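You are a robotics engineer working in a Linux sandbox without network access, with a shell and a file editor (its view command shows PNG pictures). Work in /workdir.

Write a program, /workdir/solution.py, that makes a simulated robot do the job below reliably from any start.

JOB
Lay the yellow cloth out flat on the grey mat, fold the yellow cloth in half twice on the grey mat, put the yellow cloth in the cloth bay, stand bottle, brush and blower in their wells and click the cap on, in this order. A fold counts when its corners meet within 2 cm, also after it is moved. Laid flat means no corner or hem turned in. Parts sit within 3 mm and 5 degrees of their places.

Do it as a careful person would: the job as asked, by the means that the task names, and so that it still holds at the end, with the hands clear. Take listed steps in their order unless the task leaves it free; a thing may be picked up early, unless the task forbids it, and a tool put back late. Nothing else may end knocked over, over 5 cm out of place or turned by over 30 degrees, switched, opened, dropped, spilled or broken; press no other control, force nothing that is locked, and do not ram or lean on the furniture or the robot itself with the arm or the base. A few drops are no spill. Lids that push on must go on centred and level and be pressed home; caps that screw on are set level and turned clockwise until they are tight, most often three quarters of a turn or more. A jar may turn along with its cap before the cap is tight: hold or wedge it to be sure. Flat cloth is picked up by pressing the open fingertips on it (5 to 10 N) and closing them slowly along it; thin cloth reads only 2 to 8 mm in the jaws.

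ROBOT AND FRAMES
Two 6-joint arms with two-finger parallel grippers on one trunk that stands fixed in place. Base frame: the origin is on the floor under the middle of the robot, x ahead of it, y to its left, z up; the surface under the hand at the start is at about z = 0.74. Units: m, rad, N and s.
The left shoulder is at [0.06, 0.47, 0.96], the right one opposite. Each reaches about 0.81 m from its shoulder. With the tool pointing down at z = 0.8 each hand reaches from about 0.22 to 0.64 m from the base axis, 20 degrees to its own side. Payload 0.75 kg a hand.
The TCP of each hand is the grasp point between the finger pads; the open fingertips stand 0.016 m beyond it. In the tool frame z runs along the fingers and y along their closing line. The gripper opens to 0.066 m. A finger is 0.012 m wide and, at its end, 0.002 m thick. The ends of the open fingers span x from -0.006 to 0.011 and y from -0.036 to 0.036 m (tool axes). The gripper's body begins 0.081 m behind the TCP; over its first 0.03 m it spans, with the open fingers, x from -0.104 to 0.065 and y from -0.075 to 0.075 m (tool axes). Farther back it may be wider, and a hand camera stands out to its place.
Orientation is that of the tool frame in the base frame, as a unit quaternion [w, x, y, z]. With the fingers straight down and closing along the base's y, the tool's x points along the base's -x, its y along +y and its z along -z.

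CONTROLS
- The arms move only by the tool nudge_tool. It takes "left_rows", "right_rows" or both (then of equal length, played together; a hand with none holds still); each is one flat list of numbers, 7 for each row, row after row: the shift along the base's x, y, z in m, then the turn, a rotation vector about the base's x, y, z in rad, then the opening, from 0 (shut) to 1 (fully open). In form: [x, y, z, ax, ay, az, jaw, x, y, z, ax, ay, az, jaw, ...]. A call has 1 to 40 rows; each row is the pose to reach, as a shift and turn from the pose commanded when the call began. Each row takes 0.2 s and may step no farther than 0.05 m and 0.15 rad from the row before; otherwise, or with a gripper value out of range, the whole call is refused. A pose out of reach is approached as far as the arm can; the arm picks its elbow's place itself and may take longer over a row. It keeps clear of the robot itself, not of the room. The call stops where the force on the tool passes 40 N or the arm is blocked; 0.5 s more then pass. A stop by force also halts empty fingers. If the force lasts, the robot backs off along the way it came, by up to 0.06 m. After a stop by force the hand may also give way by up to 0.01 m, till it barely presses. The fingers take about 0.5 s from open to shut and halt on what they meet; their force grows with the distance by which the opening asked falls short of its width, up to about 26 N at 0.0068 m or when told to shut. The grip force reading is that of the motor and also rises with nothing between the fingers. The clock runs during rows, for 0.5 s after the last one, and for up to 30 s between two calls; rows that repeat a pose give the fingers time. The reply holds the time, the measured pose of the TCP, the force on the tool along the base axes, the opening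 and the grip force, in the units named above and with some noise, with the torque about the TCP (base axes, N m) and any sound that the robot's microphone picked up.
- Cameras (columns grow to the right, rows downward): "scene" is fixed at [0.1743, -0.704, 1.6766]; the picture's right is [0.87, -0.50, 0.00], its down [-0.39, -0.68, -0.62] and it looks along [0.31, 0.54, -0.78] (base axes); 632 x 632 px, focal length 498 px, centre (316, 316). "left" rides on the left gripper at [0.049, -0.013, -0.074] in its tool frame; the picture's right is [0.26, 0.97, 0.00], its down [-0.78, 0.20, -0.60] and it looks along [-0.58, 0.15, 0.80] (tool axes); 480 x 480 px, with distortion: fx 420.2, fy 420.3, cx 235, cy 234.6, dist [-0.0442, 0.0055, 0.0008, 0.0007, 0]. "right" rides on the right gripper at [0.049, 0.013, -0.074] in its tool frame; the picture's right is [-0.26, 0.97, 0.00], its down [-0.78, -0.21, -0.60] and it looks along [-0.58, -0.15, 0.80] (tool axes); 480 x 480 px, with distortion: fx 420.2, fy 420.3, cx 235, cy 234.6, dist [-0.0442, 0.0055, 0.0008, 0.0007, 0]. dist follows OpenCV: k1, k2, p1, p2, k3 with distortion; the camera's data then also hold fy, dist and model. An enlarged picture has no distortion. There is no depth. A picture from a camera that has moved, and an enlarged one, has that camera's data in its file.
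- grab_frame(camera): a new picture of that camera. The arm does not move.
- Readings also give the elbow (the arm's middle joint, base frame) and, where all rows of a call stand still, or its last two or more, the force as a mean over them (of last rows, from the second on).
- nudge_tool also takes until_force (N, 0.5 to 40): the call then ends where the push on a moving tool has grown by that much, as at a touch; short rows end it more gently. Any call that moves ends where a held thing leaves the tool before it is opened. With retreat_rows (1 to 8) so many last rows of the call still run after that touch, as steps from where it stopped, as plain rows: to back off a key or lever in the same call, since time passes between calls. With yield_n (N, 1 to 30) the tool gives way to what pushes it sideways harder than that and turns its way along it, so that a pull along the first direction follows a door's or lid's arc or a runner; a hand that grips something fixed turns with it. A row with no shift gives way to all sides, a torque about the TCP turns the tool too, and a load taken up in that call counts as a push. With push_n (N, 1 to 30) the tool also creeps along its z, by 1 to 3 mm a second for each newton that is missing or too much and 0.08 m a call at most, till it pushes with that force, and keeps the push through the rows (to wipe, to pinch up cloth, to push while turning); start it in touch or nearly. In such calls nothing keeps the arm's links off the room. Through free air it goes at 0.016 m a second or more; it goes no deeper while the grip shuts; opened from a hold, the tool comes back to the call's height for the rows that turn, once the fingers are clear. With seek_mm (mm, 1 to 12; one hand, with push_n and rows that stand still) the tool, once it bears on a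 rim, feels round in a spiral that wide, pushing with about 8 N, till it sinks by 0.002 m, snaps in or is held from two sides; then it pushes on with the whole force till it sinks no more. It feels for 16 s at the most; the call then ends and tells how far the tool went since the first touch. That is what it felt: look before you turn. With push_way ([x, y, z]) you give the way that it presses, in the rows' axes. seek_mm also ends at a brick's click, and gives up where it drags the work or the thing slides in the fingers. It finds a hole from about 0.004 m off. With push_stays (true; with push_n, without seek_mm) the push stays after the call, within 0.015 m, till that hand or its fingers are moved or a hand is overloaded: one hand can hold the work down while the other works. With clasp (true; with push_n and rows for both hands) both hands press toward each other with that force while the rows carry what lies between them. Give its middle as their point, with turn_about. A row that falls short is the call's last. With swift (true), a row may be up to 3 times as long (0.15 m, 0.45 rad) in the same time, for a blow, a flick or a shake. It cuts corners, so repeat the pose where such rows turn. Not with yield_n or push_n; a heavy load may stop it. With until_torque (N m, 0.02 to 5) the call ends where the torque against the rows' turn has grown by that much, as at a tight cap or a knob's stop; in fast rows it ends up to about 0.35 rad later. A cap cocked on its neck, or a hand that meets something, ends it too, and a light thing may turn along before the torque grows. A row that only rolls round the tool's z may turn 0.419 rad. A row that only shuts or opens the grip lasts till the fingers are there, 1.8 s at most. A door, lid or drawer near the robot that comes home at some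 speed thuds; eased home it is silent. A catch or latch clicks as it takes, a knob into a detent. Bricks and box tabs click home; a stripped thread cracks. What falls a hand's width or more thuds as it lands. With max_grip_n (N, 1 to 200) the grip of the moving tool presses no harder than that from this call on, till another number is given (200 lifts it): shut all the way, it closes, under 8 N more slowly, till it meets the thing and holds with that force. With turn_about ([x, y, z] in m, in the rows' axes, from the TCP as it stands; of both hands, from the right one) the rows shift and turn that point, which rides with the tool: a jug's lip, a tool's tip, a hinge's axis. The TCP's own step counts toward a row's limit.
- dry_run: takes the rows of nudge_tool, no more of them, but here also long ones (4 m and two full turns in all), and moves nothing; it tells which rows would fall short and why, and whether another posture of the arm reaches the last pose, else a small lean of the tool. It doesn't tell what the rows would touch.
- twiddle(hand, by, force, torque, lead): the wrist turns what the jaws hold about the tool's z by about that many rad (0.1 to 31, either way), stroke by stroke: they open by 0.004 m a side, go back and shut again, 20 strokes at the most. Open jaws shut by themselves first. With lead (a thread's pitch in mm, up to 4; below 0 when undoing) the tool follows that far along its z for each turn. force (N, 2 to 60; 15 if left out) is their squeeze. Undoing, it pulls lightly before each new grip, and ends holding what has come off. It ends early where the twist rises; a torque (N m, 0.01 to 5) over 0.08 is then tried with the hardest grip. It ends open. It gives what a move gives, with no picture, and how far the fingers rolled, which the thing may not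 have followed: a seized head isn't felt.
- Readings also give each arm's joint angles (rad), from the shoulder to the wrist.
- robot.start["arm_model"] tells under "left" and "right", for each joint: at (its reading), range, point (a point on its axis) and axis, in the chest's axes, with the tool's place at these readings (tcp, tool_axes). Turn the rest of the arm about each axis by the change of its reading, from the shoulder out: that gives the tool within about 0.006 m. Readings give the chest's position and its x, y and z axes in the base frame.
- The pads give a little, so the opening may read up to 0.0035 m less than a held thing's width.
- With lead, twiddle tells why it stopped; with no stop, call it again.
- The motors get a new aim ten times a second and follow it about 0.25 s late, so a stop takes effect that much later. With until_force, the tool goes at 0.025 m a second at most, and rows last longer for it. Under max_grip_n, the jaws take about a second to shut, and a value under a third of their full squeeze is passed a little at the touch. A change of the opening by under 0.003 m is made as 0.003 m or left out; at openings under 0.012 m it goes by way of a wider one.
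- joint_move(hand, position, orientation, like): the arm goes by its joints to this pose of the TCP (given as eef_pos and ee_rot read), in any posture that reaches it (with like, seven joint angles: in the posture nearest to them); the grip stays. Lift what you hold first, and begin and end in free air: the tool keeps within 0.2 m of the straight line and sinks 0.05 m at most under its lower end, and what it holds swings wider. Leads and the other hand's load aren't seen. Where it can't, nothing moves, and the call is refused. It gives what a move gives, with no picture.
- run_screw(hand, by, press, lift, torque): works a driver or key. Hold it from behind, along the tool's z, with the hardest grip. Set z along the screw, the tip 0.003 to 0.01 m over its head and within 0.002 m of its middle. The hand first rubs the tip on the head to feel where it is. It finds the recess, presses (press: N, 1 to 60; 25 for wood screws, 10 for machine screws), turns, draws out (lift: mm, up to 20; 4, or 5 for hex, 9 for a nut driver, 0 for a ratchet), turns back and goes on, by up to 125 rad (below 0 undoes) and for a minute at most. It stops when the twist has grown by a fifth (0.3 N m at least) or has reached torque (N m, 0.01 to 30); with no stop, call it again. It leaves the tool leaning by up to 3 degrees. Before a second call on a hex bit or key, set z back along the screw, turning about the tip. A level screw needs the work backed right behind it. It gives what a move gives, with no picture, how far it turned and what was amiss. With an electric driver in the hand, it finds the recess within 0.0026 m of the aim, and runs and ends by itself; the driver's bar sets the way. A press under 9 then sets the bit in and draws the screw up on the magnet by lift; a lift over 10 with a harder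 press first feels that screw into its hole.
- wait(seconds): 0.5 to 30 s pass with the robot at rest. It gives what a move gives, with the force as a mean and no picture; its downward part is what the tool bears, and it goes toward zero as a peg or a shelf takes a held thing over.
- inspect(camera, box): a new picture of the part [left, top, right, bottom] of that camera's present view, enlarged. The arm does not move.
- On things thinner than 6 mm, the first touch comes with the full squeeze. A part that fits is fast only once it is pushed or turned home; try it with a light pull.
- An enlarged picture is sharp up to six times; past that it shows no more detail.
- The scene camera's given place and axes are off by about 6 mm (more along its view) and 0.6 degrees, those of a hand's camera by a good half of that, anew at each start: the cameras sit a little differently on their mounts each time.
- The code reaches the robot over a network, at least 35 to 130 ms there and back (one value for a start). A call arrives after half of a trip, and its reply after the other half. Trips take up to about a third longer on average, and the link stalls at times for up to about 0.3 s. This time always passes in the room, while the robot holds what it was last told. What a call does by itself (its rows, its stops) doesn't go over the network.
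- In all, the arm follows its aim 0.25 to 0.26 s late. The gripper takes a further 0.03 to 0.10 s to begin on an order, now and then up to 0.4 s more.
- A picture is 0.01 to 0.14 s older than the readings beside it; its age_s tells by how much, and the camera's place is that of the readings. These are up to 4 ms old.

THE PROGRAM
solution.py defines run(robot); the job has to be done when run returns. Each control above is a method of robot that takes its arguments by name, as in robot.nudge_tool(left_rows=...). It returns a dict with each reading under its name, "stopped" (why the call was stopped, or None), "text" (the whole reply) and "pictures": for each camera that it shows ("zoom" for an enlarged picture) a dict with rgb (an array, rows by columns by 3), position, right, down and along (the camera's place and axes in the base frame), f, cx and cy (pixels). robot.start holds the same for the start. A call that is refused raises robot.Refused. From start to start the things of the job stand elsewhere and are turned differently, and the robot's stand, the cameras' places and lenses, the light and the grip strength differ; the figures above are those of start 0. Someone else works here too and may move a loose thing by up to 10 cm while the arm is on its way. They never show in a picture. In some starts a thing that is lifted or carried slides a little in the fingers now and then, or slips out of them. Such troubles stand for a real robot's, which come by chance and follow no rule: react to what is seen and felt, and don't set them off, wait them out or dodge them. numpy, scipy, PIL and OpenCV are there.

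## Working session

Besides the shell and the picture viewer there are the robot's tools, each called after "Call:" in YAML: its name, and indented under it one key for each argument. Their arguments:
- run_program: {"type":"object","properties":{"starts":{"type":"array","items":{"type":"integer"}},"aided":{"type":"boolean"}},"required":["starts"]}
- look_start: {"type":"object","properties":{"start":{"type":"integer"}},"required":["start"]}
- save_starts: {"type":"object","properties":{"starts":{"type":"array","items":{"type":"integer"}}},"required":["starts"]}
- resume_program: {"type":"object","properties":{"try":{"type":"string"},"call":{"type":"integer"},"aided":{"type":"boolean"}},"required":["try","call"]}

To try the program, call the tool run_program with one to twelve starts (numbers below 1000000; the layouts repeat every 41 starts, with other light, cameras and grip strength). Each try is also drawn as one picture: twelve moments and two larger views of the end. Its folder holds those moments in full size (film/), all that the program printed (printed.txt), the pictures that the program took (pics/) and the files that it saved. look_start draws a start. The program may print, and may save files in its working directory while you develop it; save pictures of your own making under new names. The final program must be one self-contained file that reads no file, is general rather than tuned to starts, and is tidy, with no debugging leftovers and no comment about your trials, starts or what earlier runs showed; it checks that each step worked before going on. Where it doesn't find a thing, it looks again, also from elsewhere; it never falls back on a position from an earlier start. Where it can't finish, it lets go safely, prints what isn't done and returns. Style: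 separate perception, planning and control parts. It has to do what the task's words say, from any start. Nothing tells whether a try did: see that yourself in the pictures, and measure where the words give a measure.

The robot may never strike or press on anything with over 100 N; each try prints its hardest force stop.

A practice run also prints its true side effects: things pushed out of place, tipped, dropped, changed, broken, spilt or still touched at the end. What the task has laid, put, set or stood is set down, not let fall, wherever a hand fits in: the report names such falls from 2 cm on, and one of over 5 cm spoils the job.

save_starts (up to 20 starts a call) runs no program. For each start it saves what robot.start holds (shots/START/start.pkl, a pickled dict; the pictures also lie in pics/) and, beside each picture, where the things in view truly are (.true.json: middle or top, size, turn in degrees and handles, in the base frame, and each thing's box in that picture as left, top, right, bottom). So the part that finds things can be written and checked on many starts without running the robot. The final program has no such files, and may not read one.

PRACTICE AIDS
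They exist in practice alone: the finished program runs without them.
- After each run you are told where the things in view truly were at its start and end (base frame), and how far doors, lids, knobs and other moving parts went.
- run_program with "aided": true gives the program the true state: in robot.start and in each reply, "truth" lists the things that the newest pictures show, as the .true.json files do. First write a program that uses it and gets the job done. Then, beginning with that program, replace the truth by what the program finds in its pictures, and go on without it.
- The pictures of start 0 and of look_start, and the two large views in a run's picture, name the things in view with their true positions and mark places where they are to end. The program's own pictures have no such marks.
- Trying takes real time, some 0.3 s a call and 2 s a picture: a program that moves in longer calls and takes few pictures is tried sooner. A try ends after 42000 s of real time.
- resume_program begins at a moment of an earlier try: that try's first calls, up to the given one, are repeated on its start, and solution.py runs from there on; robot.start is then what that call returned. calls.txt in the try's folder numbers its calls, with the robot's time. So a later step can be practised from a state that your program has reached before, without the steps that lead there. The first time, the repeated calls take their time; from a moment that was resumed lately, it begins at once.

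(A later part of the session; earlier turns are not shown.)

```bash
cd /workdir; cat dev/devrun.py dev/jobs.py dev/runner.py dev/job029.py queue/all.py dev/mock.py dev/lib.py dev/sheet.py
```

```text
"""logging harness around src"""
import sys,time,traceback; sys.path.insert(0,'/workdir/dev')
from exp import *
import lib
class Log:
    def __init__(s,robot):
        s.robot=robot; s.truth={}; s.L=[]; s.t0=time.time(); s.f=open('log.txt','w'); s.g=open('trace.txt','w'); s.clock=0; s.n=0; s.stage='start'; s.rig=None; s.events=[]
        s.note(robot.start)
        for n in ('nudge_tool','wait','grab_frame','inspect'):
            def wrapf(f):
                def g(**k):
                    r=f(**k); s.n+=1; s.note(r); s.trace(k,r); return r
                return g
            setattr(robot,n,wrapf(getattr(robot,n)))
        look=Rig.look
        def look2(rig,cam,box=None):
            v=look(rig,cam,box); s.L.append(dict(v=v,stage=s.stage,n=s.n,clock=s.clock,truth=dict(s.truth))); return v
        Rig.look=look2
    def note(s,r):
        s.clock=r.get('clock',s.clock)
        for t in r.get('truth') or []: s.truth[t['name']]=t
        if r.get('stopped'): s.p('STOP',r['stopped'])
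        for k in r:
            if 'sound' in k or 'hear' in k: s.p('SOUND',k,r[k])
        if any(x in r.get('text','') for x in ('click','thud','sound','heard')): s.p('TEXT',[l for l in r['text'].split('\n') if any(x in l for x in ('click','thud','sound','heard'))],[k for k in r if not k.startswith(('left','right'))])
    def trace(s,k,r):
        if 'left_wrist_force' in r: print(s.n,'%.1f'%s.clock,{a:(len(b)//7 if a.endswith('rows') else b) for a,b in k.items()},*[(h[0],r3(r[h+'_eef_pos']),[round(x) for x in r[h+'_wrist_force']],r[h+'_opening']) for h in HANDS],r.get('stopped') or '',file=s.g,flush=True)
    def p(s,*a): print('[%d %.0f]'%(s.n,s.clock),' '.join(map(str,a)).replace('np.float64','').replace('np.True_','True').replace('np.False_','False'),file=s.f,flush=True)
    def P(s,*a): s.p(*a); print('[%.0f]'%s.clock,*a)
    def mine(s,p): return s.rig.calibration.case(np.array(p)-np.r_[s.bay,0])
    def cloth(s):
        t=s.truth['yellow cloth']; return s.mine(t['own_corners']),t['lies_open']
    def wrap(s,cls,name,after=None,before=None):
        f=getattr(cls,name)
        def g(self,*a,**k):
            if before: before(self,*a,**k)
            try: r=f(self,*a,**k)
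            except Exception as e: s.p(name,'raised',repr(e)); raise
            if after: after(self,r,*a,**k)
            return r
        setattr(cls,name,g)
    def zoom(s,c,r=.3):
        v=s.scene; px=v.project(c); h=min(r*v.focal[0]/norm(c-v.pose.p),315); px=np.clip(px,h,631-h)
        return s.rig.look('scene',[px[0]-h,px[1]-h,px[0]+h,px[1]+h])
    def save(s):
        out=[]
        for e in s.L:
            d=e['v'].__dict__.copy(); d['pose']=(d['pose'].p,d['pose'].r); d['read']=(d['read'].p,d['read'].r); d['rgb']=cv2.imencode('.png',d['rgb'])[1].tobytes()
            out.append({**{k:v for k,v in e.items() if k!='v'},'view':d})
        cal=s.rig.calibration; lf=s.rig.room.leaflet
        pickle.dump(dict(L=out,cal=(cal.rough,cal.errors,cal.covariance),bay=getattr(s,'bay',None),events=s.events,leaflet=(lf.p,lf.r)),open('dev.pkl','wb'))
        print('real',round(time.time()-s.t0))
def load_dev(run):
    D=pickle.load(open(f'/workdir/runs/{run}/dev.pkl','rb'))
    cal=Calibration(D['cal'][0][:3],D['cal'][0][3:]); cal.adopt(D['cal'][1]); cal.covariance=D['cal'][2]; D['cal']=cal
    for e in D['L']:
        v=View.__new__(View); v.__dict__.update(e['view']); v.pose=Pose(*v.pose); v.read=Pose(*v.read); v.rgb=cv2.imdecode(np.frombuffer(v.rgb,np.uint8),1); e['v']=v
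    D['mine']=lambda p: cal.case(np.array(p)-np.r_[D['bay'],0])
    return D
def dev_start(d,rig,parts=True):
    d.rig=rig; d.bay=np.array(d.truth['cloth bay']['top'][:2]); d.views=views=survey(rig); cal=rig.calibration
    d.scene=[v for v in views if v.camera=='scene'][0]; lf=rig.room.leaflet
    d.p('doubt',[round(cal.doubt(h,cal.mat([0,.1*-SIDE[h],.78]))*1000,1) for h in HANDS],len(views),len(cal.sightings),'leaflet',r3(cal.mat.inv()(lf.p)),round(np.degrees(bearing(lf.r[:,0]))))
    if parts: true_parts(d)
def watch_cloth(d):
    def state(): C,o=d.cloth(); return r3(C),o
    def held(w): 
        C=d.cloth()[0]; return {h[0]:(int(norm(C-w.rig.tip(h)).argmin()),r3(norm(C-w.rig.tip(h)).min()),r3(w.rig.tip(h)),w.rig.opening[h]) for h in w.held}
    def after_outline(w,o,*a,**k):
        C,op=d.cloth(); d.events.append(dict(kind='outline',stage=d.stage,n=d.n,points=o.points,known=o.known,centre=o.centre,area=o.area,C=C,open=op,tips=[(t.index,t.point,t.out,t.angles) for t in o.tips]))
        d.p('outline area %.2f'%(o.area/CLOTH_SIDE**2),state(),[(round(t.score,2),int(norm(C-t.point).argmin()),r3(norm((C-t.point)[:,:2]).min())) for t in o.tips if t.score>.2])
        if o.area>.2*CLOTH_SIDE**2 and (o.area>.85*CLOTH_SIDE**2 or d.stage!='spread'):
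            sh=Sheet(o); d.p('   sheet',r3(sh.sides),'ragged',r3(sh.ragged),'blunt',r3(sh.blunt),'true sides',r3(norm(C-np.roll(C,-1,0))))
    d.wrap(ClothWork,'outline',after_outline)
    d.wrap(ClothWork,'pinch',lambda w,r,*a,**k:d.p('pinched',held(w),state()),lambda w,holds,jaws,*a,**k:d.p('pinch',{h[0]:(r3(x.tip),round(x.facing,2),round(norm(x.lean),2),jaws[h]) for h,x in holds.items()},state()))
    d.wrap(ClothWork,'carry',lambda w,r,*a,**k:d.p('carried',held(w),state()))
    d.wrap(ClothWork,'stretch',lambda w,r,*a,**k:d.p('stretched',r3(r),held(w)))
    d.wrap(ClothWork,'release',lambda w,r,*a,**k:d.p('released',state()))
    def laid(w,r,*a,**k): d.p('variant',{a:round(float(b),3) for a,b in getattr(w,'v',{}).items()}); w.v={}
    d.wrap(ClothWork,'spread_once',laid)
    d.wrap(ClothWork,'shift',lambda w,r,*a,**k:d.p('shifted',state()))
    def sm(w,o,q,places): d.p('smooth',{int(k):(bool(v),r3(q.lack[k])) for k,v in places.items()},'support %.2f'%q.support,r3(q.corners[:,:2]))
    d.wrap(ClothWork,'smooth',None,sm)
    def pre(w,S,push): w.C0=d.cloth()[0]
    def stroked(w,r,S,push):
        C,op=d.cloth()
        for h,(a,b) in S.items():
            k=norm(C-b.tip).argmin(); u=unit(b.tip-a.tip); f=lambda c:r3([(c-b.tip)@u+.012,(c-b.tip)@np.cross(UP,u),c[2]-TABLE])
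            d.p('stroke',h[0],r3(a.tip[:2]),r3(b.tip[:2]),'lean %.1f'%norm(a.lean),'c%d'%k,f(w.C0[k]),'->',f(C[k]),'others',r3(np.delete(norm(C-w.C0),k)),op)
    d.wrap(ClothWork,'stroke',stroked,pre)
    d.wrap(ClothWork,'pinch_edge',lambda w,r,*a,**k:d.p('pinched',held(w),state()),lambda w,*a:d.p('pinch edge',state()))
    def hang(rig,r,*a,**k):
        if d.work.held: d.p('hang',held(d.work),state()); d.zoom(np.mean([rig.tip(h) for h in d.work.held],0)-.1*UP,.27)
    d.wrap(Rig,'wait',hang)
def misses(C):
    D=norm(C[:,None]-C[None]); return r3(D[np.triu_indices(4,1)])

def dev_resume(d,rig,run):
    """take the calibration of an earlier try"""
    d.rig=rig
    if isinstance(run,int): cal=load_cal(run); d.bay=cal.bay; pic=pickle.load(open(f'/workdir/dev/cal_{run}.pkl','rb'))[4]; lf=None
    else: D=load_dev(run); cal=D['cal']; d.bay=D['bay']; lf=Pose(*D['leaflet']); pic=pickle.load(open(f'/workdir/shots/{int(run.split("start")[1])}/start.pkl','rb'))['pictures']['scene']
    rig.calibration=cal; rig.room=Room(cal); d.scene=rig.view('scene',pic)
    for h in HANDS:
        if d.robot.start[h+'_grasp_force']>5: rig.jaw[h]=0.
    if lf is not None: rig.room.leaflet,rig.room.leaflet_half=lf,LEAFLET_HALF+.02
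    rig.look('scene'); true_parts(d)
def watch_parts(d):
    def true(n):
        t=d.truth.get(FULL[n]); 
        return (d.mine(t['centre']),round(t['tilt'],1)) if t else (np.zeros(3),None)
    def err(part): c,tilt=true(part.name); return 'err',(np.round((part.middle-c)*1e4)/10).tolist(),'tilt',tilt,'seen',round(np.degrees(np.arccos(np.clip(part.axis[2],-1,1))),1)
    d.perr=err
    def case_err(w):
        t=d.truth['cloth bay']; c=d.mine(t['top']); return r3((w.room.case.p-c)[:2]),r3((c-w.calibration.case.p)[:2])
    d.wrap(PartWork,'examine',lambda w,r,n:d.p('examined',n,r3(w.calibration.case.inv()(r.middle)[:2]),*err(r)))
    d.wrap(PartWork,'search',lambda w,r,n:d.P('searched',n,*err(r)))
    d.wrap(PartWork,'pick',lambda w,r,g:d.p('picked',g.part.name,'pitch',g.pitch,'opening',w.rig.opening['right'],w.rig.reply['right_grasp_force'],'held',r3(w.held.p)))
    d.wrap(PartWork,'look_in_hand',lambda w,r,p,lifted=True:d.p('in hand' if lifted else 'gripped','case',case_err(w),(np.round(w.held.p*1e4)/10).tolist(),*err(Part(p.name,w.rig.tool('right')@w.held))))
    d.wrap(PartWork,'let_go',lambda w,r,g:d.p('let go',g.part.name,r3(w.calibration.case.inv()(w.room.parts[g.part.name].pose.p))))
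    d.wrap(PartWork,'sits',lambda w,r,n,*a:d.P('sits',n,r,'true',(np.round((true(n)[0]-seat_of(w.room,n).middle)*1e4)/10).tolist(),true(n)[1]))
    d.wrap(PartWork,'find_case',lambda w,r:d.p('case',case_err(w)))
    d.wrap(PartWork,'press_cap'); d.wrap(PartWork,'sink'); d.wrap(PartWork,'set_aside')
def begin(src=None):
    global w
    dev_start(d,rig) if src is None else dev_resume(d,rig,src)
    robot.rig=rig; w=d.work=ClothWork(rig); watch_cloth(d)
    if src==2: rig.room.leaflet=Pose([.76,0,0],rot_z(np.radians(-5)))
    if src is not None: w.middle=at_height(d.cloth()[0].mean(0),TABLE)
    w.rounds=20; w.wipe_push=3.
    w.v1=dict(flips=(0,np.pi),jaw=(.55,.55),push=6,rows=4,wider=0,keep=0,travel=.175,trail=.45,inset=(.011,.011),lead=0.008)
    w.v2=dict(rotate=0,flips=(0,np.pi),jaw=(1.,1.),push=8,rows=6,wider=0,keep=1,travel=.16,trail=.45,inset=(.02,.012),lead=0.003); w.v3=dict(jaw=.8,low=.05)
def rel():
    C=d.cloth()[0]; return r3(C-C.mean(0)*[1,1,0]-[0,0,TABLE])
def f1(o=None):
    o=o or w.outline(); d.stage='f1'; w.fold_first(Sheet(o)); o=w.outline(distance=.38); d.P('f1',sorted(misses(d.cloth()[0]))[:2],d.n); return o
def f2(o=None):
    o=o or w.outline(distance=.38); d.stage='f2'; w.fold_second(Sheet(o)); o=w.outline(distance=.3); d.P('f2',max(misses(d.cloth()[0])),rel(),d.n); return o
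def st(o=None):
    o=o or w.outline(distance=.3); d.stage='st'; w.stow(Sheet(o)); o=w.outline(['right'],.3,BAY_FLOOR+.004); d.P('st',max(misses(d.cloth()[0])),rel(),r3(rig.calibration.case.inv()(d.cloth()[0]).mean(0))); return o
def level_hold(hand,point,facing,opening,lean=LEVEL):
    """fingertips level; jaws close across facing"""
    best=None
    for flip in (0,np.pi):
        home=bearing(point-SHOULDER[hand]); f=home+wrap(facing+flip-home)
        for t in sorted(np.arange(-.85,.9,.05),key=abs):
            h=Hold(point,f,t*heading(f)+lean)
            if all(rig.room.admits(hand,p,opening,.005) is not None for p in (h.pose,hover_over(h))):
                c=abs(t)+.15*abs(f-home)
                if best is None or c<best[0]: best=(c,h)
                break
    return best
def any_hand(point,facing,opening):
    o=[(b[0],hand,b[1]) for hand in HANDS for b in [level_hold(hand,point,facing,opening)] if b]
    return min(o,key=lambda x:x[0])[1:]
def mirror(v,way): return v-2*(v@way)*way
def finger_side(hold,way): return np.sign(hold.pose.r[:,1]@way)
def jaw_slide(plans,rows,still=1,rise=0.):
    """plans: hand -> (way to the finger that stays, last jaw, added lean at the end)"""
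    T={};J={}
    for hand,(way,last,lean) in plans.items():
        s=Hold.of(hand,rig.tool(hand)); side=finger_side(s,way); j0=max(rig.jaw[hand],rig.opening[hand]/JAW_SPAN)
        pivot=s.tip+side*j0*JAW_SPAN/2*s.pose.r[:,1]; T[hand]=[]; J[hand]=[]
        for t in np.minimum(1,np.arange(1,rows+still+1)/rows):
            h=s.at(s.tip,s.lean+t*lean); J[hand].append(j0+t*(last-j0))
            h=h.at(pivot+t*t*rise*UP-side*max(J[hand][-1]*JAW_SPAN,.003)/2*h.pose.r[:,1]); T[hand].append(rig.arm(hand).joints(h.pose,rig.joints[hand]))
        T[hand]=np.array(T[hand])
    return rig.play(T,J)
def drag2(points,goals,push=4.):
    S={h:plan_stroke(rig.room,h,at_height(points[h],TABLE),at_height(goals[h],TABLE)) for h in points}
    w.approach({h:s[0] for h,s in S.items()},{h:0. for h in S}); w.stroke(S,push)
def strip_state():
    o=w.outline(distance=.38); sh=Sheet(o); K=d.cloth()[0]; far=np.argsort(-(K@sh.ahead))[:2]; near=np.argsort(K@sh.ahead)[:2]
    far=far[np.argsort(K[far,2])]; near=near[np.argsort(K[near,2])]
    def show(what):
        K=d.cloth()[0]; m=K[near].mean(0)*[1,1,0]+[0,0,TABLE]; R=np.array([sh.ahead,sh.across,UP]).T
        d.P(what,'far',r3((K[far]-m)@R),'near',r3((K[near]-m)@R),'at',r3(m[:2]),'max',max(misses(K)),[rig.opening[h] for h in HANDS])
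    return sh,far,near,show
def both_look(): [rig.look(h) for h in HANDS]

def clamp(tip,az,lean,rel): return Hold(tip,az+rel,lean*heading(az))
def face(hand,edge,inward,way,by,z,opening,beta,lean=.8):
    """parameters of a clamp whose lower fingertip is `by` inside the edge"""
    a=np.cos(beta)*inward-np.sin(beta)*way; up=np.cos(lean)*a+np.sin(lean)*UP
    return at_height(edge+by*inward,TABLE+z)+up*(opening/2+.002),bearing(a),lean,np.sign(np.cross(inward,way)[2])*np.pi/2
def scoop(hand,edge,inward,way,opening=.03,depth=.012,sink=.003,beta=.15,lean=.8,come=True,before=.016,skim=.001):
    H=lambda by,z=0.: clamp(*face(hand,edge,inward,way,by,z,opening,beta,lean)); jaw=opening/JAW_SPAN
    if come: rig.travel({hand:rig.arm(hand).joints(H(-.025,.035).pose)},hold=1,jaws={hand:jaw})
    rig.glide({hand:[H(-before,.012).pose]},.08); rig.glide({hand:[H(-before,-sink).pose]},.04)
    z=rig.tip(hand)[2]-H(0).tip[2]; d.P(' touched at',r3(z),r3(rig.force[hand]/1000))
    if z<-sink+.0015: rig.glide({hand:[H(-before,z-sink).pose]},.04); z=rig.tip(hand)[2]-H(0).tip[2]; d.P(' touched at',r3(z),r3(rig.force[hand]/1000))
    rig.glide({hand:[H(-before+.003,z+skim).pose]},.03); d.P(' skim',r3(H(-before+.003,z+skim).tip-rig.tip(hand)),r3(rig.force[hand]/1000)); rig.look(hand); d.zoom(edge,.06)
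    rig.glide({hand:[H(depth/2,z+skim).pose]},.03); rig.look(hand); d.zoom(edge,.06)
    d.P(' half',hand,'short by',r3(H(depth/2,z+skim).tip-rig.tip(hand)),r3(rig.force[hand]/1000))
    rig.glide({hand:[H(depth,z+skim).pose]},.03); rig.look(hand); d.zoom(edge,.06)
    d.P(' scoop',hand,'short by',r3(H(depth,z+skim).tip-rig.tip(hand)),r3(rig.force[hand]/1000))
    jaw_slide({hand:(-inward,0.,LEVEL)},4,2,rise=.003); w.held[hand]=0.; rig.look(hand); d.zoom(edge,.06)
def flip_poses(A,B,n=16,more=.3,apex=.5,power=1.3):
    """A, B: clamp parameters"""
    P=[]
    for t in np.arange(1,n+1)/n:
        a=np.pi*t; s=.5-.5*np.sign(np.cos(a))*abs(np.cos(a))**(2/power); z=abs(np.sin(a))**(2/power)
        r=.5+.5*np.sign(2*t-1)*abs(2*t-1)**1.3
        P.append(clamp(A[0]+s*(B[0]-A[0])+(apex*z*norm(B[0]-A[0])+.006*np.sin(a))*UP,A[1]+s*wrap(B[1]-A[1]),A[2]+t*(B[2]-A[2])+more*z,A[3]+r*(B[3]-A[3])).pose)
    return P
def plan_flip(room,hand,q,A,tip,inward,way,beta0,**kw):
    arm=room.calibration.arm[hand]
    for c,beta,lean,short in sorted((abs(b-beta0)+.5*abs(l-.85)+.8*s,b,l,s) for b in np.arange(-.1,.65,.1) for l in (.75,.85,.95) for s in np.arange(0,.75,.1)):
        B=(tip,bearing(np.cos(beta)*inward+np.sin(beta)*way),lean,A[3]+np.sign(A[3])*(np.pi-short)); end=clamp(*B).pose
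        qe=arm.joints(end)
        if qe is None or abs(qe[5])>2.85 or arm.joints(end.shifted(.012*unit(at_height(end.p-SHOULDER[hand],0)))) is None: continue
        P=flip_poses(A,B,**kw); path=straight_path(arm,q,P)
        if path is not None and min(room.clearance(hand,x,.003) for x in path[::2])>0.: return P,B,(round(beta,2),lean,round(short,2)),path
    return None
def facefold(sh,C,T,show,width=.05,gather=.014,inset=.04,push=6.,beta=.15,opening=.03,depth=.012,high=.012,stop=None,**kw):
    """C: moving corners by hand, T(): targets"""
    way=sh.ahead; inward={'left':-sh.across,'right':sh.across}
    tail={'left':width/2+.004,'right':.02}; E={h:at_height(C[h]+tail[h]*way,TABLE) for h in HANDS}
    helper=Hold(E['left']+inset*inward['left'],bearing(sh.across),.45*sh.across)
    hover=clamp(*face('left',E['left'],inward['left'],way,-.025,.035,opening,beta)).pose
    rig.travel({'left':rig.arm('left').joints(hover),'right':rig.arm('right').joints(hover_over(helper))},hold=1,jaws={'left':opening/JAW_SPAN,'right':width/JAW_SPAN})
    w.touch({'right':helper},{'right':width/JAW_SPAN},push); show('pressed')
    rig.grip({'right':(width-gather)/JAW_SPAN},3); show('arched'); rig.look('right')
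    scoop('left',E['left'],inward['left'],way,opening,depth,beta=beta,come=False); show('scooped')
    rig.shift({'right':[.006*UP]},.03); rig.grip({'right':width/JAW_SPAN}); rig.withdraw(['right']); 
    rig.shift({'left':[.008*UP]},.03); show('lifted'); rig.look('left')
    if stop=='left': return
    scoop('right',E['right'],inward['right'],way,.024,depth+.003,beta=beta); show('both')
    turn_over(sh,T,show,tail,beta,depth,high,**kw)
def params(h):
    H=Hold.of(h,rig.tool(h)); return (H.tip,bearing(H.lean),norm(H.lean),wrap(H.facing-bearing(H.lean)))
def turn_over(sh,T,show,tail,beta=.15,depth={'left':.012,'right':.02},high=.02,pull=LEVEL,wide=.02,cut=13,**kw):
    way=sh.ahead; inward={'left':-sh.across,'right':sh.across}
    rig.glide({h:[rig.tool(h).shifted(.008*UP),rig.tool(h).shifted(pull+.008*UP)] for h in HANDS},.05); show('pulled')
    def goal(h): return at_height(T()[h]-tail[h]*way+depth[h]*inward[h],TABLE+high)
    plans={h:plan_flip(rig.room,h,rig.joints[h],params(h),goal(h),inward[h],way,beta,**kw) for h in HANDS}
    d.P('ends',[p and [float(x) for x in p[2]] for p in plans.values()])
    rig.glide({h:p[0][:8] for h,p in plans.items()},.1); show('top'); d.zoom(rig.tip('left')-.06*UP-.06*LEFTWARD,.17)
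    rig.glide({h:p[0][8:cut] for h,p in plans.items()},.1); show('late'); both_look(); d.zoom(rig.tip('left')-.06*LEFTWARD-.04*UP,.17)
    fix={h:goal(h)-p[1][0] for h,p in plans.items()}
    rig.glide({h:[x.shifted(fix[h]) for x in p[0][cut:]] for h,p in plans.items()},.06); rig.settle({h:p[0][-1].shifted(fix[h]) for h,p in plans.items()},.002,2); show('down'); both_look(); d.zoom(rig.tip('left')-.06*AHEAD-.06*LEFTWARD,.17)
    w.held={}; jaw_slide({h:(-inward[h],wide/JAW_SPAN,LEVEL) for h in HANDS},3,1); show('opened')
    rig.shift({h:[-.035*heading(p[1][1])+.006*UP] for h,p in plans.items()},.04); show('out'); both_look(); rig.withdraw(HANDS,.04)
import sys; sys.path.insert(0,'/workdir/dev')
from devrun import *
def run(robot):
    seed=seed_of(); name=None
    for f in sorted(glob.glob(f'/workdir/queue/{seed}_*.py')):
        try: os.rename(f,f+'.taken'); name=f; break
        except OSError: pass
    code=open(name+'.taken').read() if name else open('/workdir/queue/all.py').read()
    open('job.py','w').write(code); print(name,time.strftime('%X'))
    d=Log(robot); rig=Rig(robot); G=dict(globals(),d=d,rig=rig,robot=robot,seed=seed,rng=np.random.default_rng(seed))
    try: exec(compile(open('/workdir/dev/jobs.py').read(),'jobs.py','exec'),G); exec(compile(code,'job.py','exec'),G)
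    except Exception as e:
        d.P('ERR',[(f.filename.split("/")[-1],f.lineno) for f in traceback.extract_tb(sys.exc_info()[2])[1:] if 'devrun' not in f.filename],repr(e))
    finally: d.save()
begin()
k=[2,3,7,10,11,13,16,19,24,32,36,37].index(seed) if seed in [2,3,7,10,11,13,16,19,24,32,36,37] else 0
w.wipe_push=[3.,1.5,5.][k%3]
w.v2.update(rotate=k%2,jaw=(1.,1.),rows=[4,12][k//2%2],push=[8,12][k//4%2],keep=1-.5*(k%2))
d.P('cfg',w.wipe_push,w.v2)
class TimeUp(Exception): pass
o0=w.outline
def lim(*a,**kw):
    o=o0(*a,**kw); w.last=o
    if d.stage=='spread':
        d.zoom(o.centre,.26)
        if d.clock>(400 if o.area>.9*CLOTH_SIDE**2 else 460): raise TimeUp
    return o
w.outline=lim; d.stage='spread'
try: o=w.spread(); d.P('FLAT',d.cloth()[1],rel())
except (TimeUp,Failed) as e: o=w.last; d.P('timeup',d.cloth()[1],rel())
if o.area>.88*CLOTH_SIDE**2:
    o=f1(o); o=f2(o); o=st(o)
dev_start(d,rig,False); d.stage='parts'; watch_parts(d); t0=time.process_time()
pw=PartWork(rig,d.views); d.p('found in %.1f'%(time.process_time()-t0),*[(n,d.perr(p),round(match([Sight(s.view,rig.calibration) for s in pw.overview],p),2)) for n,p in rig.room.parts.items()])
pw.clear_the_way(); d.p('cleared'); pw.find_case()
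for n in PROFILES:
    d.stage=n; pw.seat(n)
rig.rest('right')
"""kinematic stand-in for the robot: python mock.py START [file]"""
import sys,os,runpy; from copy import deepcopy; sys.path.insert(0,'/workdir/dev')
from lib import *
class Mock:
    class Refused(Exception): pass
    def __init__(s,seed):
        s.start=pickle.load(open(f'/workdir/shots/{seed}/start.pkl','rb')); V,s.T=shot(seed)
        s.start['truth']=list(s.T.values()); s.r={k:v for k,v in s.start.items() if k!='pictures'}
        s.q=rd_joints(s.start); s.held={}; s.t=0; s.n=0
        for h in HANDS: s.r[h+'_opening']=.066
    def reply(s,pics=None):
        r=dict(s.r); r['clock']=s.t; r['stopped']=None; r['pictures']=pics or {}; r['truth']=deepcopy(list(s.T.values())); s.n+=1
        for h in HANDS:
            q=s.q[h]*[SIDE[h],1,1,SIDE[h],1,SIDE[h]]; r[h+'_joint angles']=list(np.insert(q,2,0))
        return r
    def nudge_tool(s,**k):
        n=0
        for h in HANDS:
            if h+'_rows' not in k: continue
            rows=np.array(k[h+'_rows']).reshape(-1,7); assert 1<=len(rows)<=40; assert n in (0,len(rows)); n=len(rows)
            P0=forward(h,s.q[h]); last=P0
            for row in rows:
                P=Pose(P0.p+row[:3],rot_exp(row[3:6])@P0.r); g=last.gap(P); assert g[0]<=.0505 and g[1]<=.151,('row too long',g); last=P
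                q=inverse(h,P,s.q[h])
                if q is not None: s.q[h]=q
                else: print('mock: out of reach',h,P.p)
            C=s.T['yellow cloth']['own_corners']; tip=forward(h,s.q[h])(TIP)
            if rows[-1,6]<.02 and h not in s.held: s.held[h]=int(norm(np.array(C)-tip).argmin())
            if rows[-1,6]>.1: s.held.pop(h,None)
            if h in s.held: C[s.held[h]]=list(tip)
            s.r[h+'_opening']=max(.066*rows[-1,6],.003)
        s.t+=n*.2+.5
        return s.reply()
    def wait(s,seconds): s.t+=seconds; return s.reply()
    def grab_frame(s,camera):
        p=dict(s.start['pictures'][camera]); 
        if camera!='scene':
            P=forward(camera,s.q[camera])@CAMERA_MOUNT[camera]; p.update(position=P.p,right=P.r[:,0],down=P.r[:,1],along=P.r[:,2],rgb=p['rgb']*0+90)
            v=View(camera,p,s.q,None)
            if getattr(s,"rig",None): v.pose=s.rig.calibration.camera_pose(v)
            img=np.ascontiguousarray(p['rgb']); C=np.array(s.poly if getattr(s,'poly',None) is not None else s.T['yellow cloth']['own_corners']); C=at_height(C,TABLE); C=C[np.argsort([bearing(c-C.mean(0)) for c in C])]
            pts=np.vstack([np.linspace(a,b,12) for a,b in zip(C,np.roll(C,-1,0))]); fill(img,v.project(pts),(200,170,30)); p['rgb']=img
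        return s.reply({camera:p})
    def inspect(s,camera,box): return Mock.grab_frame(s,camera)
if __name__=='__main__':
    import traceback
    for seed in sys.argv[1].split(','):
        d=f'/tmp/mock_start{seed}'; os.makedirs(d,exist_ok=True); os.chdir(d); m=Mock(int(seed)); os.environ['MOCK']='1'
        print('== start',seed)
        try: runpy.run_path(sys.argv[2] if len(sys.argv)>2 else '/workdir/solution.py')['run'](m)
        except Exception: print([(f.filename.split("/")[-1],f.lineno) for f in traceback.extract_tb(sys.exc_info()[2])[1:]],repr(sys.exc_info()[1]))
        print('sim',round(m.t),'calls',m.n)
import os,glob,pickle,sys,json
os.environ.setdefault('OMP_NUM_THREADS','1'); os.environ.setdefault('OPENBLAS_NUM_THREADS','1')
for _f in sorted(glob.glob('/workdir/src/*.py')): exec(compile(open(_f).read(),_f,'exec'))
np.set_printoptions(precision=4,suppress=True,linewidth=170)
from montage import montage
def rd_joints(r):
    return {h:np.array(r[h+'_joint angles'])[[0,1,3,4,5,6]]*[SIDE[h],1,1,SIDE[h],1,SIDE[h]] for h in HANDS}
def mkview(cam,pic,r): return View(cam,pic,rd_joints(r),{h:r[h+'_opening'] for h in HANDS})
def shot(i):
    s=pickle.load(open(f'/workdir/shots/{i}/start.pkl','rb')); T={}
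    for c in ['scene','left','right']:
        for x in json.load(open(f'/workdir/shots/{i}/pics/000_{c}.true.json'))['things']: T[x['name']]=x
    return {c:mkview(c,s['pictures'][c],s) for c in s['pictures']},T
SHOTS=list(range(46))+[82,83,1000,2001]
def load_log(run):
    L=pickle.load(open(f'/workdir/runs/{run}/log.pkl','rb'))
    for e in L:
        v=View.__new__(View); v.__dict__.update(e['view']); v.pose=Pose(*v.pose); v.read=Pose(*v.read); e['v']=v
    return L
def load_cal(seed):
    rough,err,cov,bay,pic,_=pickle.load(open(f'/workdir/dev/cal_{seed}.pkl','rb')); cal=Calibration(rough[:3],rough[3:]); cal.adopt(err); cal.covariance=cov; cal.bay=bay; return cal
"""python sheet.py RUN out [filter]: top views at each outline event, and hang pictures"""
import sys; sys.path.insert(0,'/workdir/dev')
from devrun import *
def topimg(views,cal,c,half=.24,cell=.0012):
    n=int(2*half/cell); g=ground_grid(c[:2]-half,(n,n),cell,TABLE+.002)[::-1,::-1]
    img=np.zeros((n,n,3),np.uint8); done=np.zeros((n,n),bool)
    for v in sorted(views,key=lambda v:norm(v.pose.p[:2]-c[:2])):
        px=v.project(g); ok=v.shows(g,2)&(sample(robot_mask(v,cal.arm).astype(np.float32),px)<.01)&~done
        img[ok]=sample(v.rgb,px,0)[ok]; done|=ok
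    to=lambda p:(int((c[1]+half-p[1])/cell),int((c[0]+half-p[0])/cell))
    return img,to
def tiles(run,hang=True):
    D=load_dev(run); cal=D['cal']; out=[]; ev={e['n']:e for e in D['events'] if e['kind']=='outline'}; L=D['L']
    for i,e in enumerate(L):
        if e['v'].camera=='scene':
            if hang: out.append((e['v'].rgb,f"{e['n']} scene"))
        elif e['n'] in ev:
            E=ev[e['n']]; vs=[e['v']]; j=i-1
            while j>=0 and L[j]['v'].camera!='scene' and np.allclose(L[j]['truth']['yellow cloth']['own_corners'],e['truth']['yellow cloth']['own_corners'],atol=.002) and len(vs)<5: vs.append(L[j]['v']); j-=1
            img,to=topimg(vs,cal,E['centre'])
            for k,c in enumerate(E['C']): cv2.circle(img,to(c),5,(255,0,0),1); cv2.putText(img,str(k),tuple(np.add(to(c),6)),0,.45,(255,0,0),1)
            for t in E['tips']:
                T=Tip(*t)
                if T.score>.2: cv2.line(img,to(T.point),to(T.point+.03*T.score*T.out),(0,255,0),1)
            out.append((img,f"{e['n']} {E['stage']} {E['open']}"))
    return out
if __name__=='__main__':
    T=sum([tiles(r,'nohang' not in sys.argv) for r in sys.argv[1].split(',')],[])
    montage([t[0] for t in T],sys.argv[2],int(sys.argv[3]) if len(sys.argv)>3 else 4,400,[t[1] for t in T])
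```

```bash
cd /workdir; cat src/o_parts.py src/k_plan.py
```

```text
# ======================================================================================================
# Control: the parts
# ======================================================================================================
class PartWork:
    """Finds the parts, moves them out of the cloth's way, and seats them; all with the right hand."""
    SQUEEZE = {"bottle": 16, "brush": 14, "blower": 7, "cap": 14}
    # Where a missing part is looked for: x and y in the case's frame, and the swing of the view.
    SEARCH = [(-0.13, -0.12, -0.9), (-0.13, 0.1, 0.9), (-0.14, 0.0, 0.0), (0.05, 0.0, 0.0), (0.0, 0.25, 0.3), (0.0, -0.22, -0.3),
              (0.2, 0.0, 0.0), (-0.1, 0.4, 0.5)]

    def __init__(self, rig, views):
        self.rig, self.room, self.calibration = rig, rig.room, rig.calibration
        self.held = None  # the pose of the part in the hand, in the tool's frame
        self.seated = []
        self.heard_before = 0  # how many sounds had been heard before a part was last taken
        self.overview = [Sight(view, self.calibration) for view in views if view.camera == "right"][:4]
        for name in ("blower", "bottle", "brush", "cap"):
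            part = locate_part(name, self.overview, self.room)
            if part is not None:
                self.room.parts[name] = part
                for sight in self.overview:
                    sight.hide(part)

    # ------------------------------------------------------------------------------------------ looking
    def sights(self, views, name):
        return [Sight(view, self.calibration, [part for part in self.room.parts.values() if part.name != name]) for view in views]

    def look_at(self, name, target, distance, **how):
        return self.sights(self.rig.sight({"right": target}, distance, **how), name)

    def search(self, name):
        """Look for a part where it last was, then all round the case."""
        last = self.room.parts.get(name)
        looks = [(self.calibration.case([x, y, TABLE]), swing) for x, y, swing in self.SEARCH]
        for target, swing in ([] if last is None else [(at_height(last.middle, TABLE), 0.0)]) + looks:
            sights = self.look_at(name, target, 0.34, swing=swing, tilt=-0.2)
            part = locate_part(name, sights, self.room) if sights else None
            if part is not None:
                self.room.parts[name] = part
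                return part
        self.room.parts.pop(name, None)
        raise Failed(f"the {name} is not to be seen")

    def examine(self, name):
        """The part as a close look shows it; the cap's open end is told from its darkness."""
        part = self.room.parts.get(name) or self.search(name)
        for _ in range(3):
            swings = [0.0]
            if name == "cap" and part.lying:
                swings = [wrap(bearing(way * part.axis) - bearing(part.middle - SHOULDER["right"])) for way in (1, -1)]
            sights = [sight for swing in swings for sight in
                      self.look_at(name, part.middle, 0.2, swing=np.clip(swing, -2.5, 2.5), tilt=0.15 if len(swings) > 1 else -0.2)]
            seen = locate_part(name, sights, self.room, part) if sights else part
            if seen is not None and (norm(seen.middle - part.middle) < 0.03 or name != "cap"):
                self.room.parts[name] = right_way_round(sights, seen, self.room.case) if name == "cap" else seen
                return self.room.parts[name]
            part = self.room.parts[name] = seen or self.search(name)
        raise Failed(f"the {name} does not stay in its place")

    # ------------------------------------------------------------------------------------------- moving
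    def go_over(self, pose, **options):
        self.rig.travel({"right": self.rig.arm("right").joints(pose)}, hold=1, **options)

    def holds(self, part):
        give = 0.014 if part.name == "blower" else 0.004
        return 2 * part.radii[1] - give < self.rig.opening["right"] < 2 * part.radii[1] + 0.003

    def pick(self, grip):
        """Look once more from over the part, take it and lift it."""
        rig, name = self.rig, grip.part.name
        self.go_over(grip.backed(grip.pose), jaws={"right": grip.opening / JAW_SPAN})
        part = follow_part(self.sights([rig.learn("right")], name), grip.part)
        if part is None:
            raise Failed(f"the {name} is no longer there")
        self.room.parts[name], grip = part, grip.on(part)
        rig.settle({"right": grip.backed(grip.pose)}, 0.003, 1)
        near = grip.pose.shifted(-0.004 * grip.pose.r[:, 2])
        stopped = rig.glide({"right": [near]}, 0.07)
        if stopped or rig.tool("right").gap(near)[0] > 0.007:
            rig.glide({"right": [grip.backed(grip.pose)]}, 0.07)
            raise Failed(f"something is in the way of the fingers at the {name}")
        rig.settle({"right": grip.pose}, 0.001, 2)
        rig.grip({"right": 0.0}, 1, max_grip_n=self.SQUEEZE[name])
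        tool = rig.tool("right")
        held = tool.inv() @ part.pose
        planned = grip.pose.inv() @ part.pose
        self.held = Pose([held.p[0], 0.0, held.p[2]], planned.r)
        if not self.holds(part):
            self.let_go(grip)
            raise Failed(f"the grip missed the {name}")
        del self.room.parts[name]
        self.look_in_hand(part, False)
        rig.load["right"] = np.column_stack([self.held(part.hull()), np.zeros(len(part.hull()))])
        rig.glide({"right": [tool.shifted((BAY_FLOOR + CARRY - part.bottom) * UP)]}, 0.08)

    def look_in_hand(self, part, lifted=True):
        """Measure how the part sits in the fingers and, over the wells, where the case is."""
        if not self.holds(part):
            raise Failed(f"the {part.name} has slipped out")
        tool = self.rig.tool("right")
        part, (sight,) = Part(part.name, tool @ self.held), self.sights([self.rig.look("right")], part.name)
        if self.room.pushed_case and norm(self.room.case.inv()(part.middle)[:2] - [0.128, 0]) < 0.08:
            sight.hide(part)
            self.room.pushed_case = follow_case(sight, self.room.case) or self.room.case
        self.held = tool.inv() @ held_part(sight, part, tool, lifted).pose

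    def let_go(self, grip):
        rig = self.rig
        self.room.parts[grip.part.name] = Part(grip.part.name, rig.tool("right") @ self.held)
        self.held = rig.load["right"] = None
        rig.grip({"right": grip.opening / JAW_SPAN}, 2, max_grip_n=200)
        rig.withdraw(["right"], grip.reach)

    def move(self, part, places):
        """Take a part to the first of the places that the arm can; a seat is felt into."""
        rig = self.rig
        plan = plan_move(self.room, rig.joints, part, places)
        if plan is None:
            return None
        grip, place, pose = plan
        self.pick(grip)
        try:
            self.go_over(aligned(pose, self.held, place).shifted(CARRY * UP), speed=0.15)
            self.look_in_hand(part)
            rig.glide({"right": [aligned(pose, self.held, place).shifted(LIFT * UP)]}, 0.08)
            self.look_in_hand(part)
            self.lower(place, pose)
        except Failed:
            self.set_aside(grip)
            raise
        self.let_go(grip)
        return place

    def lower(self, place, pose):
        rig = self.rig
        if place.bottom > BOARD_TOP + 0.002:
            return self.sink(place.name, pose)
        pose = aligned(pose, self.held, place)
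        rig.glide({"right": [pose.shifted(0.006 * UP)]}, 0.06)
        rig.settle({"right": pose.shifted(0.004 * UP)}, 0.002, 1)
        rig.glide({"right": [pose.shifted(-0.002 * UP)]}, 0.025)

    def sink(self, name, pose):
        """Lower the held part into its well, or the cap over the nozzle; where it lands on the rim, look and try again."""
        rig, rim = self.rig, RIM_HEIGHTS[name]
        for x, y in 0.0015 * np.array([(0, 0), (0, 0), (1, 0), (-1, 0), (0, 1), (0, -1)]):
            seat = seat_of(self.room, name)
            pose = aligned(pose, self.held, seat).shifted([x, y, 0])
            rig.glide({"right": [pose.shifted((rim + 0.007) * UP)]}, 0.04)
            rig.settle({"right": pose.shifted((rim + 0.004) * UP)}, 0.0006, 3)
            rig.glide({"right": [pose.shifted((rim - 0.009) * UP)]}, 0.02)
            if rig.tool("right").p[2] < pose.p[2] + rim - 0.005:
                rig.glide({"right": [pose.shifted(-0.002 * UP)]}, 0.03)
                self.look_in_hand(seat)
                if (rig.tool("right") @ self.held).p[2] < seat.pose.p[2] + 0.009:
                    return
            rig.glide({"right": [aligned(pose, self.held, seat).shifted(LIFT * UP)]}, 0.04)
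            self.look_in_hand(seat)
        raise Failed(f"the {name} does not go in")

    def set_aside(self, grip):
        """After a failure: set what is still in the fingers down at a bare place, and let go."""
        rig, part = self.rig, grip.part
        if rig.opening["right"] > 0.003:
            tool = rig.tool("right")
            now = Part(part.name, tool @ self.held)
            rig.glide({"right": [tool.shifted(max(0.002, BAY_FLOOR + CARRY - now.bottom) * UP)]}, 0.06)
            yaws = (None,) if abs(now.axis[2]) > 0.7 else (bearing(now.axis),)
            poses = [aligned(tool, self.held, place) for place in parking_places(self.room, part, self.overview, yaws)]
            pose = next((pose for pose in poses if grip.cost(self.room, pose, rig.joints) is not None), grip.pose)
            self.go_over(pose.shifted(CARRY * UP), speed=0.15)
            rig.glide({"right": [pose.shifted(-0.002 * UP)]}, 0.05)
            self.let_go(grip)
        else:
            self.held = rig.load["right"] = None
            rig.grip({"right": 1.0}, 1, max_grip_n=200)

    # --------------------------------------------------------------------------------------------- steps
    def park(self, part):
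        """Stand a part at a bare place; if no grip allows that, lay it down so that one will."""
        yaws = tuple(bearing(self.calibration.case.r[:, 0]) + np.array([0.5, -0.5, 0.25, -0.25, 0.0]) * np.pi)
        if not (self.move(part, parking_places(self.room, part, self.overview)[:8])
                or self.move(part, parking_places(self.room, part, self.overview, yaws)[:20])):
            raise Failed(f"the {part.name} is out of reach")

    def clear_the_way(self):
        for name in PROFILES:
            for _ in range(5):
                try:
                    if not in_the_way(self.room, self.room.parts.get(name) or self.search(name)):
                        break
                    part = self.examine(name)
                    if in_the_way(self.room, part):
                        self.park(part)
                except Failed as trouble:
                    print("clearing the way:", trouble)

    def press_cap(self, turn, push):
        """Press on the cap with the shut fingertips. Gives whether it was heard to snap home."""
        rig, top = self.rig, seat_of(self.room, "cap").pose([0, 0, PROFILES["cap"][-1][0]])
        pose = Pose(top - turn @ TIP, turn)
        if rig.tool("right").gap(pose)[0] > 0.05:
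            self.go_over(pose.shifted(0.04 * UP), jaws={"right": 0.0})
        else:
            rig.glide({"right": [pose.shifted(0.03 * UP)]}, 0.08)
        rig.glide({"right": [pose.shifted(0.02 * UP)]}, 0.04, jaws={"right": 0.0}, hold=2)
        rig.settle({"right": pose.shifted(0.012 * UP)}, 0.001, 3)
        rig.glide({"right": [pose.shifted(0.001 * UP)]}, 0.02)
        if rig.tool("right").p[2] > pose.p[2] + 0.0055:  # it sits cocked, and a light touch may right it
            push = 6
        rig.grip({"right": 0.0}, 12, push_n=push, push_way=[0, 0, -1])
        rig.send({"right": [(height * UP, LEVEL, 0.0) for height in np.linspace(0.012, 0.03 + push / 1000, 5)]})
        return any("snap" in sound for sound in rig.sounds[self.heard_before:])

    def click_cap(self):
        """Press the cap until it snaps. Gives whether it is then seen on the bottle."""
        turn = self.rig.tool("right").r
        for push in (25, 30, 30, 30):
            snapped = self.press_cap(turn, push)
            if not self.sits("cap", 0.004 if snapped else 0.012):
                return False
            if snapped:
                return True
        print("the cap was not heard to click")
        return self.sits("cap")

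    def sits(self, name, within=0.004):
        """Whether a look shows the part home in its seat."""
        seat = seat_of(self.room, name)
        sights = self.look_at(name, seat.middle, 0.2, tilt=0.25)
        case = sights and follow_case(sights[0], self.room.case, 0.008)
        if case:
            self.room.pushed_case = case
        else:
            self.find_case()
        seat = seat_of(self.room, name)
        seen = fit_edges(sights, seat, SEATED_PLAY) if sights and match(sights, seat) > 0.3 else None
        return seen is not None and norm(seen.middle - seat.middle) < within

    def find_case(self):
        """Measure where the case is now; the parts in its wells go with it."""
        room = self.room
        last = room.pushed_case = room.case
        for distance, y, swing in ((0.3, 0.0, 0.0), (0.4, 0.0, -0.4), (0.4, 0.12, 0.0), (0.4, -0.12, 0.0)):
            for sight in self.look_at(None, last([0.128, y, CASE_TOP]), distance, tilt=0.0, swing=swing):
                case = locate_case(sight, last) or follow_case(sight, last, 0.01)
                if case:
                    room.pushed_case = case
                    room.parts.update({name: seat_of(room, name) for name in self.seated})
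                    return
        raise Failed("the case is not to be seen")

    def seat(self, name):
        """Bring a part to its seat, by way of standing it up if need be."""
        troubled = False
        for _ in range(8):
            try:
                if troubled:
                    self.find_case()
                part = self.examine(name)
                if not part.upright:
                    self.park(part)
                    continue
                self.heard_before = len(self.rig.sounds)
                if not self.move(part, [seat_of(self.room, name)]):
                    raise Failed(f"the {name} is out of reach")
                if self.click_cap() if name == "cap" else self.sits(name):
                    self.seated.append(name)
                    return
            except Failed as trouble:
                print(f"seating the {name}:", trouble)
                troubled = True
        raise Failed(f"the {name} is not in its place")
# ======================================================================================================
# Planning: the room and paths through it
# ======================================================================================================
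ARM_GAP = 0.03
LEAST_WRIST_BEND = 0.3  # nearer to straight, the wrist would have to spin
LEVEL = np.zeros(3)
AHEAD, LEFTWARD = heading(0), heading(np.pi / 2)


def finger_points(opening):
    """Points on the edges of both fingers, in the tool frame."""
    tip = np.array([[-0.001, 0, 0.0155], [0.010, 0, 0.0155], [0.010, 0.003, 0.0155], [-0.001, 0.003, 0.0155]])
    root = np.array([[-0.022, 0.005, -0.046], [0.022, 0.005, -0.046], [0.022, 0.027, -0.046], [-0.022, 0.027, -0.046]])
    edges = np.linspace(tip, root, 7)
    points = np.vstack([edges.reshape(-1, 3), (edges[:, 2] + edges[:, 3]) / 2]) + [0, opening / 2, 0]
    return np.vstack([points, points * [1, -1, 1]])


class Room:
    """What the arms must keep clear of: the table, the platform, the case, the leaflet and the loose parts."""

    def __init__(self, calibration):
        self.calibration = calibration
        self.parts, self.bay_filled = {}, False
        self.pushed_case = None  # the case's frame, once it has been touched
        self.leaflet, self.leaflet_half = calibration.mat @ Pose([MAT_HALF - 0.075, 0, 0], np.eye(3)), 0.36

    @property
    def case(self):
        return self.pushed_case or self.calibration.case

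    def on_table(self, point):
        """Whether a point is over the part of the table that the job's things can be on."""
        x, y, _ = self.calibration.case.inv()(point)
        before_leaflet = self.leaflet.inv()(point)[0] < 0 or abs(self.leaflet.inv()(point)[1]) > self.leaflet_half
        return bool(-0.225 < x < 0.32 and -0.36 < y < 0.8 and before_leaflet)

    def distance(self, points, skip=()):
        """How far points are from all but the table."""
        in_case, (x, y, z) = self.case.inv()(points), self.leaflet.inv()(points).T
        before = (z - TABLE) * np.sin(LEAFLET_LEAN) - x * np.cos(LEAFLET_LEAN)
        gaps = [np.maximum(before, np.maximum(z - LEAFLET_TOP, np.abs(y) - self.leaflet_half))]
        if "case" not in skip:
            to_wall = BAY_HALF - np.abs(in_case[:, :2]).max(1)
            outside = np.minimum(box_distance(in_case, CASE_BOX, CASE_TOP), box_distance(in_case, BOARD_BOX, BOARD_TOP))
            gaps.append(np.where((to_wall > 0) & (not self.bay_filled), np.hypot(to_wall, np.maximum(z - CASE_TOP, 0)), outside))
        gaps += [part.distance(points) for name, part in self.parts.items() if name not in skip]
        return np.min(gaps, 0)

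    def clearance(self, hand, q, opening=JAW_SPAN, skip=(), load=None):
        """The arm's least gap to the room; its fingers may touch the table. `load`: balls in the tool frame."""
        arm = self.calibration.arm[hand]
        tool = arm.tool(q)
        centres, radii = (column[FINGER_BALLS:-10] for column in robot_balls(arm, q))
        gaps = [np.minimum(self.distance(centres, skip), centres[:, 2] - TABLE) - radii,
                box_distance(centres, (-1, PLATFORM_FRONT - 0.03, -1, 1), PLATFORM_TOP) - radii,
                self.distance(tool(finger_points(opening)), skip)]
        if load is not None:
            gaps.append(self.distance(tool(load[:, :3]), skip) - load[:, 3])
        return min(gap.min() for gap in gaps)

    def arms_apart(self, joints):
        (a, a_radii), (b, b_radii) = (robot_balls(self.calibration.arm[hand], joints[hand]) for hand in HANDS)
        return (norm(a[:, None] - b[None]) - a_radii[:, None] - b_radii[None]).min()

    def admits(self, hand, pose, opening, margin=0.01, joints=None, **options):
        """The joint readings for a pose that is well within reach and clear, also of the other arm's `joints`."""
        arm = self.calibration.arm[hand]
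        q = arm.joints(pose)
        farther = pose.shifted(0.016 * unit(at_height(pose.p - SHOULDER[hand], 0)))
        if q is None or q[4] < LEAST_WRIST_BEND or arm.joints(farther) is None:
            return None
        if joints is not None and self.arms_apart({**joints, hand: q}) < ARM_GAP:
            return None
        return q if self.clearance(hand, q, opening, **options) >= margin else None


def straight_path(arm, q, poses, counts=None):
    """Joint readings that take the tool from q along straight lines through the poses, or None."""
    path, last = [q], arm.tool(q)
    for k, pose in enumerate(poses):
        count = counts[k] if counts else steps_between(last, pose)
        for t in np.arange(1, count + 1) / count:
            q = arm.joints(last.towards(pose, t), path[-1])
            if q is None or np.abs(q - path[-1]).max() > 0.6:
                return None
            path.append(q)
        last = pose


def steps_between(a, b):
    shift, turn = a.gap(b)
    return int(max(shift / 0.015, turn / 0.06)) + 1


def joint_path(q, goal):
    return np.linspace(q, goal, int(np.abs(goal - q).max() / 0.04) + 2)


def stretch_paths(paths):
    """Resample the hands' paths to one length."""
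    count = max(len(path) for path in paths.values())
    return {hand: resample(path, np.linspace(0, len(path) - 1, count)) for hand, path in paths.items()}


def resample(path, places):
    return np.column_stack([np.interp(places, np.arange(len(path)), column) for column in np.transpose(path)])


def free_paths(room, hand, q, goal, opening, load=None):
    """Paths from q to the goal's joints that keep clear of the room, the shortest first."""
    arm = room.calibration.arm[hand]
    ends = [room.clearance(hand, end, opening, load=load) for end in (q, goal)]
    low = min(arm.tool(end).p[2] for end in (q, goal))
    for height in (0.0, 0.87, 0.93, 1.0, 1.07, 1.14):
        legs = []
        for end in (q, goal):
            pose = arm.tool(end)
            inward = unit(at_height(SHOULDER[hand] - pose.p, 0)) * max(0, height - pose.p[2])
            options = (straight_path(arm, end, [Pose(at_height(pose.p + share * inward, max(pose.p[2], height)), pose.r)])
                       for share in (0, 0.3, 0.7))
            legs.append(next((leg for leg in options if leg is not None), None))
        if legs[0] is None or legs[1] is None:
            continue
        across = joint_path(legs[0][-1], legs[1][-1])
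        tight = [(legs[0], min(ends[0], 0.02) - 0.004), (across, min(*ends, 0.035) - 0.003),
                 (legs[1], min(ends[1], 0.02) - 0.004)]
        if (all(room.clearance(hand, step, opening, load=load) >= margin for leg, margin in tight for step in leg)
                and all(arm.tool(step).p[2] >= max(min(low, 0.9) - 0.01, 0.83) for step in across)):
            yield np.vstack([legs[0], across[1:], legs[1][-2::-1]])


def looking_pose(hand, target, turn, distance):
    """The tool pose with this turn whose camera has the target in the free middle of its picture."""
    mount = CAMERA_MOUNT[hand]
    sight = turn @ mount.r @ unit([-0.03 * SIDE[hand], -0.14, 1])
    return Pose(target - distance * sight - turn @ mount.p, turn)


def plan_view(room, hand, target, distance, joints=None, swing=0.0, tilt=-0.3, roll=0.0, load=None):
    """Joint readings from which the hand's camera sees the target, as nearly as asked as the arm can; or None."""
    options = sorted(((abs(more) + 0.6 * abs(turn) + 5 * nearer, more, turn, nearer) for nearer in (0, 0.06, 0.12)
                      for more in (0, -0.15, 0.15, 0.3, 0.45, 0.6, 0.8, 1.0) for turn in (0, 0.4, -0.4, 0.9, -0.9)))
    for _, more, turn, nearer in options:
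        facing = bearing(target - SHOULDER[hand]) + swing + turn
        pose = looking_pose(hand, target, tool_turn(facing, tilt + more, roll), max(distance - nearer, 0.17))
        q = room.admits(hand, pose, JAW_SPAN, 0.035, joints, load=load)
        if q is not None and pose.p[2] > TABLE + 0.06:
            return q
    return None


def resting_joints(room, hand):
    return room.calibration.arm[hand].joints(Pose([0.36, -0.42 * SIDE[hand], 1.07], tool_turn(0.0)))
```

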